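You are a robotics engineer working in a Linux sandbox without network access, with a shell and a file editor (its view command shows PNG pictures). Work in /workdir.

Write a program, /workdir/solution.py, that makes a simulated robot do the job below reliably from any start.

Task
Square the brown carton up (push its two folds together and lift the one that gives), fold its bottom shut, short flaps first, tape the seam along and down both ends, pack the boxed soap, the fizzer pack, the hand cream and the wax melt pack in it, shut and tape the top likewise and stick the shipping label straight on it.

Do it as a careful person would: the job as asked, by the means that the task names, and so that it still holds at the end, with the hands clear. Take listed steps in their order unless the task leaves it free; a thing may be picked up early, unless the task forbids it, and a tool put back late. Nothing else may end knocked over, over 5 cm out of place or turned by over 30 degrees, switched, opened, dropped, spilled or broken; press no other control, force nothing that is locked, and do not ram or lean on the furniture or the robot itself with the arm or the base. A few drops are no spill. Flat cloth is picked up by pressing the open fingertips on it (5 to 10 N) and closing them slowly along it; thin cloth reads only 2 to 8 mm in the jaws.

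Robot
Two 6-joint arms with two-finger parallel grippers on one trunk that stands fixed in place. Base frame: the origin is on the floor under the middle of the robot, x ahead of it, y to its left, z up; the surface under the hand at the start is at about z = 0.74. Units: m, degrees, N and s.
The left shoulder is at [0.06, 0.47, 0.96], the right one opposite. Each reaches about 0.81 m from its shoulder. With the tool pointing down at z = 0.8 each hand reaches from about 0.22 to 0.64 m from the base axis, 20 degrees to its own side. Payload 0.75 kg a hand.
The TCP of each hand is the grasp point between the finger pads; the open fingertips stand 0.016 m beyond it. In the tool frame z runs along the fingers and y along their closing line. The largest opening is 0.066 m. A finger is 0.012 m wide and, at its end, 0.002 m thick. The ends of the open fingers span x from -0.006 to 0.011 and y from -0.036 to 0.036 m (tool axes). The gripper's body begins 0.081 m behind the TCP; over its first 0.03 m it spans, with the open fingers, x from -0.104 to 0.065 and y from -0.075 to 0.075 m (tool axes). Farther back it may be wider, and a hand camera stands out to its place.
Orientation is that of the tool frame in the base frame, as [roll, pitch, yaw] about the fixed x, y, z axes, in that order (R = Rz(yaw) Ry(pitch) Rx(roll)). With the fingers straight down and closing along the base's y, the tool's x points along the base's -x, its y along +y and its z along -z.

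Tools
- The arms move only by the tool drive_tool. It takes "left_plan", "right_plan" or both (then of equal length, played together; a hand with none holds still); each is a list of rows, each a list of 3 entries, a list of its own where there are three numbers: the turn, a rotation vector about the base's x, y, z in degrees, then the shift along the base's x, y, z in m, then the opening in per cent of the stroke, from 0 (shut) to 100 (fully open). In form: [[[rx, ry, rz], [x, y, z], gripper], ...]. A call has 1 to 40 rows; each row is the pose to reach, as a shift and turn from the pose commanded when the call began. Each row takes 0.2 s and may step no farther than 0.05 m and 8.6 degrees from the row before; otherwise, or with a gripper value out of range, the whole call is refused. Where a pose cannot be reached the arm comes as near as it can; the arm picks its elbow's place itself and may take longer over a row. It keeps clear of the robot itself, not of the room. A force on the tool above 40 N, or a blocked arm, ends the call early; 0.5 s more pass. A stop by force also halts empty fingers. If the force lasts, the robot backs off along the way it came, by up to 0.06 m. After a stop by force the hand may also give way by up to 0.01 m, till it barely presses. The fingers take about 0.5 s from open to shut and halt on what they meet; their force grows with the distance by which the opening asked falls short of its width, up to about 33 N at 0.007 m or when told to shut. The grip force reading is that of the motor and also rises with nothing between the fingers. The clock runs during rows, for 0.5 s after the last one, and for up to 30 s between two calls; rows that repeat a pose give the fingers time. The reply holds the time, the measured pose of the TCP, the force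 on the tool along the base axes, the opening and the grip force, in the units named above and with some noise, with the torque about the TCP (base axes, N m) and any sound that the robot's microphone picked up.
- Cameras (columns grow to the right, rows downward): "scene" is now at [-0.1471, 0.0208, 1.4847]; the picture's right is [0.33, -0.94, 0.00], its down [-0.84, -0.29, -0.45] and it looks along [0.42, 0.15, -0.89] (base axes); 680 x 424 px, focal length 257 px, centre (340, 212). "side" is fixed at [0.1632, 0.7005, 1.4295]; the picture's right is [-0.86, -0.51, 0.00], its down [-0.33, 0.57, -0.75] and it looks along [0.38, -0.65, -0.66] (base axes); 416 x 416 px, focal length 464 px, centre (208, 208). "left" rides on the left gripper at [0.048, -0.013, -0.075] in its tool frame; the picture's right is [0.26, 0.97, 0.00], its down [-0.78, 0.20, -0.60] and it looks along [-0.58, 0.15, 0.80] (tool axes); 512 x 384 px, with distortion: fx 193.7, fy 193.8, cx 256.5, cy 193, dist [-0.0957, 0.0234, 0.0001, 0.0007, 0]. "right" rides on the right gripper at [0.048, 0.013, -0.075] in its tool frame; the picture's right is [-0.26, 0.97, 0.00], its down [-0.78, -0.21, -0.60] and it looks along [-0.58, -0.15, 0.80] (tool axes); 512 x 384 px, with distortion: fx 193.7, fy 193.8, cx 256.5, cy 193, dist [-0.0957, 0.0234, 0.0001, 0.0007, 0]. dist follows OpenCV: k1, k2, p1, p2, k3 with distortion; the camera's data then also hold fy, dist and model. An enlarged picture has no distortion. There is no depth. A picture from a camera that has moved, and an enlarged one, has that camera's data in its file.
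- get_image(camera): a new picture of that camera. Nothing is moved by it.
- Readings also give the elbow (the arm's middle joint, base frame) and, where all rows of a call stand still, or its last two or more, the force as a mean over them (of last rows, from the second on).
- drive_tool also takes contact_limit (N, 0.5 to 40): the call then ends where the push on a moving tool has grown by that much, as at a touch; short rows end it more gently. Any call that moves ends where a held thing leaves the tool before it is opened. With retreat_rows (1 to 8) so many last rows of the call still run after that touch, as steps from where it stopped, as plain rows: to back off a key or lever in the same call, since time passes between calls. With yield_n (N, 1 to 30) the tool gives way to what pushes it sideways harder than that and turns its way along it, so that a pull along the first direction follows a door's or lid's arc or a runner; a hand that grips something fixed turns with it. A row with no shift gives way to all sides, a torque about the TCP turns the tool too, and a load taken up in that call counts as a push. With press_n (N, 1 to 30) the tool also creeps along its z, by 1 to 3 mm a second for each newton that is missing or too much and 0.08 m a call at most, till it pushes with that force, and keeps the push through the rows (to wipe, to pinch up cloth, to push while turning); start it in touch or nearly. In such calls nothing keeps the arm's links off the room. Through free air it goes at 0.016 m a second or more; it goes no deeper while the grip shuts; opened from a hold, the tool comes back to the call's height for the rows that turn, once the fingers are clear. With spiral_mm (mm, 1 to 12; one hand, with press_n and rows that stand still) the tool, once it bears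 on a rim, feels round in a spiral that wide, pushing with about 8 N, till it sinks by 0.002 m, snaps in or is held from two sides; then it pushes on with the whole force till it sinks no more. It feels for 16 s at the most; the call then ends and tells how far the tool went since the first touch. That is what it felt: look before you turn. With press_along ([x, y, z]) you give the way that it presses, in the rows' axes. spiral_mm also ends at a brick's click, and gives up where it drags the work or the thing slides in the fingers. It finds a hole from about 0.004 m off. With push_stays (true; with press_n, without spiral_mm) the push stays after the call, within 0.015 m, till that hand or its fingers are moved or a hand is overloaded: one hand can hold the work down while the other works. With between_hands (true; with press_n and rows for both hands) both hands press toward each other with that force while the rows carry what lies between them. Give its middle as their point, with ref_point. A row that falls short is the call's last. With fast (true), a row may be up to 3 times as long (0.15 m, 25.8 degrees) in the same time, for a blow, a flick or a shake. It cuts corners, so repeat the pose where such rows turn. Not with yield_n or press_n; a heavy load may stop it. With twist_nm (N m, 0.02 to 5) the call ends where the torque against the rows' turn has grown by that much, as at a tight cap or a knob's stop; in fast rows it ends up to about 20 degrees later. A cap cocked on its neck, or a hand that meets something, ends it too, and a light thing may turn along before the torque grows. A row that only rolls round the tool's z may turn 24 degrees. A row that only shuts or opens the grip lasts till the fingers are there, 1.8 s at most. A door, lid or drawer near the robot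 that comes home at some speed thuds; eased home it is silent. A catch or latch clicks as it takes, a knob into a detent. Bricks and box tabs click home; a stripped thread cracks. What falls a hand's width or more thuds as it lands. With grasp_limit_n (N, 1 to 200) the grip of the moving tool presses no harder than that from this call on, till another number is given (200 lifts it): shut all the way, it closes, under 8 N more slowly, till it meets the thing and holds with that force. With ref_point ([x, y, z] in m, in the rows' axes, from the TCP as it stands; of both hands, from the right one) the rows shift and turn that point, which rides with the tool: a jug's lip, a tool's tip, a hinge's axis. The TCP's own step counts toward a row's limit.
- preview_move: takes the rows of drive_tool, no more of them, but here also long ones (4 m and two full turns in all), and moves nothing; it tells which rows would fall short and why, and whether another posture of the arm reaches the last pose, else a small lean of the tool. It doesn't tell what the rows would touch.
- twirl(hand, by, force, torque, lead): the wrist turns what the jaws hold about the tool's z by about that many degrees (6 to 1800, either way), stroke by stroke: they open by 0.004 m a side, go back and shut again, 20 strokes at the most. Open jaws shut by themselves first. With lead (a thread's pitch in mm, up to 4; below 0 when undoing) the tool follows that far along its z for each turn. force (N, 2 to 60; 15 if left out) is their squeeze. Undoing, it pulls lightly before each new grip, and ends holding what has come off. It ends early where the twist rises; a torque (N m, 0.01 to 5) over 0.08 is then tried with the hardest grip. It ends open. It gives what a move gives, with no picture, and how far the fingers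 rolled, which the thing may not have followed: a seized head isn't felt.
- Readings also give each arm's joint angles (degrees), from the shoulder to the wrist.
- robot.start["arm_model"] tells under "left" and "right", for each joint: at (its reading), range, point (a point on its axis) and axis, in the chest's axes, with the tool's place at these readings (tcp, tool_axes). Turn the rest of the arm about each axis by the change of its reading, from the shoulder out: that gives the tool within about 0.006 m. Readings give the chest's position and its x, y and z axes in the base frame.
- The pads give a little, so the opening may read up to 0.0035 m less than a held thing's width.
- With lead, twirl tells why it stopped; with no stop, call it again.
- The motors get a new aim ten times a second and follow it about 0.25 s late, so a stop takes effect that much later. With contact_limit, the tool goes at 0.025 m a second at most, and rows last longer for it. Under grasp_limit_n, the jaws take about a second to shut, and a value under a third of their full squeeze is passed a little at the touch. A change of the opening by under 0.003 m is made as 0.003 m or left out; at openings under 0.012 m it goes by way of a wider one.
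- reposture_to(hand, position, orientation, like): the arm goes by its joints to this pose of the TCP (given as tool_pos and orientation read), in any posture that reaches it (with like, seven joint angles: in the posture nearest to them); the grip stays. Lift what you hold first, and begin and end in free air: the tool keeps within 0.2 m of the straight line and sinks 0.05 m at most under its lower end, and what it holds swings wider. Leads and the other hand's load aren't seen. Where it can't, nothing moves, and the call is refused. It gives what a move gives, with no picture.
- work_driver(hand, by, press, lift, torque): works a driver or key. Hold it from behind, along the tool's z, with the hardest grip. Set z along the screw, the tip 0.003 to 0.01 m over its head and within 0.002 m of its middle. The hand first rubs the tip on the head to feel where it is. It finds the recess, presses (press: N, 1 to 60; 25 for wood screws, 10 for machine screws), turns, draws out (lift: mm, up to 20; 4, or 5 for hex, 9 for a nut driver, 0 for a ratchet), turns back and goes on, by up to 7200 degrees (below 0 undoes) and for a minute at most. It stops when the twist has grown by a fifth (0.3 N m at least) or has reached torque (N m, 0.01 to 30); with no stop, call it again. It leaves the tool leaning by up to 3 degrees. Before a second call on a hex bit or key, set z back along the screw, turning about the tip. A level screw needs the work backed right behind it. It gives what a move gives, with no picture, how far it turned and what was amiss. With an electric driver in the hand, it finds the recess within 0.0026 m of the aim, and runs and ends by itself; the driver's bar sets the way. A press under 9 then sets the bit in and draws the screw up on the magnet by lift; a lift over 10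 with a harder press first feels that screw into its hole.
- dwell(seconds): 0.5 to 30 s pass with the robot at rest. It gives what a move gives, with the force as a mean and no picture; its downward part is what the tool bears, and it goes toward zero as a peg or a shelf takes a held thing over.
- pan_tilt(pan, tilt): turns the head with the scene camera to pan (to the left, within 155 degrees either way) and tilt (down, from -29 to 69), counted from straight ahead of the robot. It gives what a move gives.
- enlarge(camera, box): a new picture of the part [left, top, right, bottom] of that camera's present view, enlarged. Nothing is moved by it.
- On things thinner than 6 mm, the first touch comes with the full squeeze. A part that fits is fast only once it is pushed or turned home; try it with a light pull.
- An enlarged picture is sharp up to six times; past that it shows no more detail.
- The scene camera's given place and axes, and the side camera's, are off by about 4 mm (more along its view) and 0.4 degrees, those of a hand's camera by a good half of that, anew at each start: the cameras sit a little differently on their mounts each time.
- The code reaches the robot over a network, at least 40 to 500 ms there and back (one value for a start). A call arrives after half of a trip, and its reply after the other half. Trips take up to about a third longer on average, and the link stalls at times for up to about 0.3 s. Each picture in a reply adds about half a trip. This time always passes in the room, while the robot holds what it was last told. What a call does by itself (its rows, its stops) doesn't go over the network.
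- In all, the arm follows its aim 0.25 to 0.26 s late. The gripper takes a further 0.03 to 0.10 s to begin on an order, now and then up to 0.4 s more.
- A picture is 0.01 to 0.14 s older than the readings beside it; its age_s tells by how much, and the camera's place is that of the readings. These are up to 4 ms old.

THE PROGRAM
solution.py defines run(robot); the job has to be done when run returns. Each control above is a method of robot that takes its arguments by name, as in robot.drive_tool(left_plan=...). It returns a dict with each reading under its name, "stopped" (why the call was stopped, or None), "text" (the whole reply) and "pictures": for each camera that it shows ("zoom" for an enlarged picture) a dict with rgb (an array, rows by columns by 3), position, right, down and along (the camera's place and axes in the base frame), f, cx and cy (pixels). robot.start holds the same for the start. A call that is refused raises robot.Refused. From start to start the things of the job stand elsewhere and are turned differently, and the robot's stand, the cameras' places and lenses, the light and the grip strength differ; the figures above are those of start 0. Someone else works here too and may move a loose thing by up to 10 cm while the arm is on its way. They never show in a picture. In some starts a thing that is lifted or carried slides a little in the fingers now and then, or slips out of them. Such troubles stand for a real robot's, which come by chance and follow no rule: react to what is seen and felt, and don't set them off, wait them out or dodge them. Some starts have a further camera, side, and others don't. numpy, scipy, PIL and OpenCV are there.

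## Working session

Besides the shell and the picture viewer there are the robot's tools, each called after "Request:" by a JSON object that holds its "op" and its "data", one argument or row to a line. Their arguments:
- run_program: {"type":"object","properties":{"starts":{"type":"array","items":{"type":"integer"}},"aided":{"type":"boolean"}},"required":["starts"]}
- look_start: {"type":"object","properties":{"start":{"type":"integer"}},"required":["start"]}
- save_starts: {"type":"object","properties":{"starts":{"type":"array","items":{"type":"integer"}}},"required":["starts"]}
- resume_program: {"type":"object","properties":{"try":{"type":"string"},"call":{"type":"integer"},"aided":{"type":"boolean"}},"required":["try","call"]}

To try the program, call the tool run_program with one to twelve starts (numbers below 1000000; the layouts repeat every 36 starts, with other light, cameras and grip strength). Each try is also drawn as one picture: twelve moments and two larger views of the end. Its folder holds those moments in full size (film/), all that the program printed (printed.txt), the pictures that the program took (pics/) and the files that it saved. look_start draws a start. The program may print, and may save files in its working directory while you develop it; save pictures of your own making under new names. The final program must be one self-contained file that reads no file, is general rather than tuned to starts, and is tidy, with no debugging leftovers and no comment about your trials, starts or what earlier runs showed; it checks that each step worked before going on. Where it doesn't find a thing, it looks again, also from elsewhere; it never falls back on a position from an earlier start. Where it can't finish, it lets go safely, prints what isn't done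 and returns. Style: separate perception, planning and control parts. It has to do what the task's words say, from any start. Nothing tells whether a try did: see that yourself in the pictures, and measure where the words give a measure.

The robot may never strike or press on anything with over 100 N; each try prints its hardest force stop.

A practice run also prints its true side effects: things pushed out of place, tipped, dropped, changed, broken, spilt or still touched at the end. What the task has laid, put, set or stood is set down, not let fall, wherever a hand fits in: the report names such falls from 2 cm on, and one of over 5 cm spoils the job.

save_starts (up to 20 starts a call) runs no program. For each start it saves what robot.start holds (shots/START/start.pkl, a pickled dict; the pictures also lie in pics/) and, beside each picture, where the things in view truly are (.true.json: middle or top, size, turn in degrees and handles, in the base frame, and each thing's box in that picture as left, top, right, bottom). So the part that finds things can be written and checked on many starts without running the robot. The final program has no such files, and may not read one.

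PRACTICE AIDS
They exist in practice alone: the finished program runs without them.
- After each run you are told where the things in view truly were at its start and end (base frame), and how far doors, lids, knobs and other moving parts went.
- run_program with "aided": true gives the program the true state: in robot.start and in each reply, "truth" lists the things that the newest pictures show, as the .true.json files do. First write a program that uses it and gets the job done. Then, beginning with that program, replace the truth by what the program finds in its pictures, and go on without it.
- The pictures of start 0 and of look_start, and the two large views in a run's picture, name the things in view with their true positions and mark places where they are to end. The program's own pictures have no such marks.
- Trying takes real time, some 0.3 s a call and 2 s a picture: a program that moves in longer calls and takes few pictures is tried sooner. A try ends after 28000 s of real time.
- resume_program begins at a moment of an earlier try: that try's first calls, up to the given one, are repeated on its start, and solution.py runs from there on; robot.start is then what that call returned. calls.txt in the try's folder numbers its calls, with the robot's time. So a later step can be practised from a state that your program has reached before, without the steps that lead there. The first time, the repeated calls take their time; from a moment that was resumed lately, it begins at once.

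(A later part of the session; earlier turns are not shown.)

View /tmp/a.png

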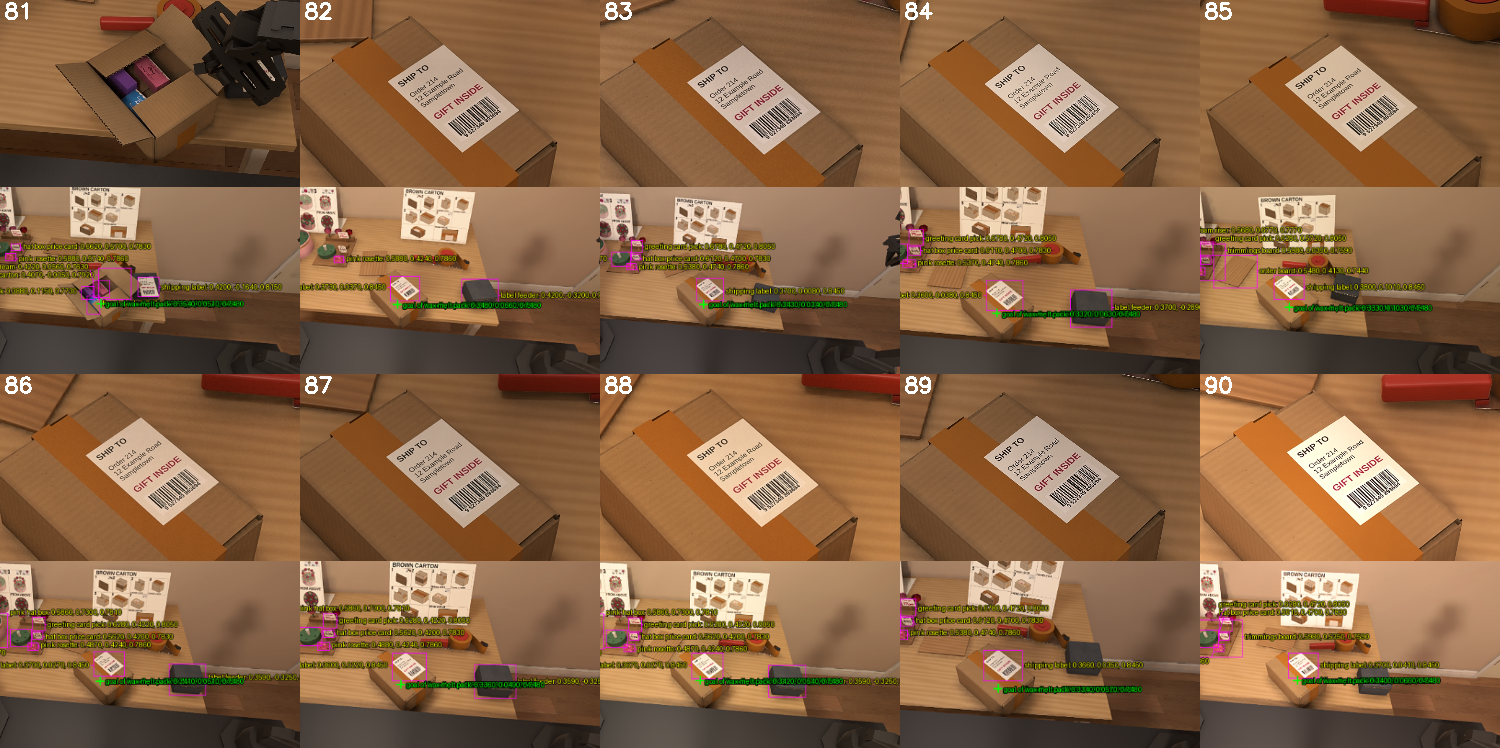

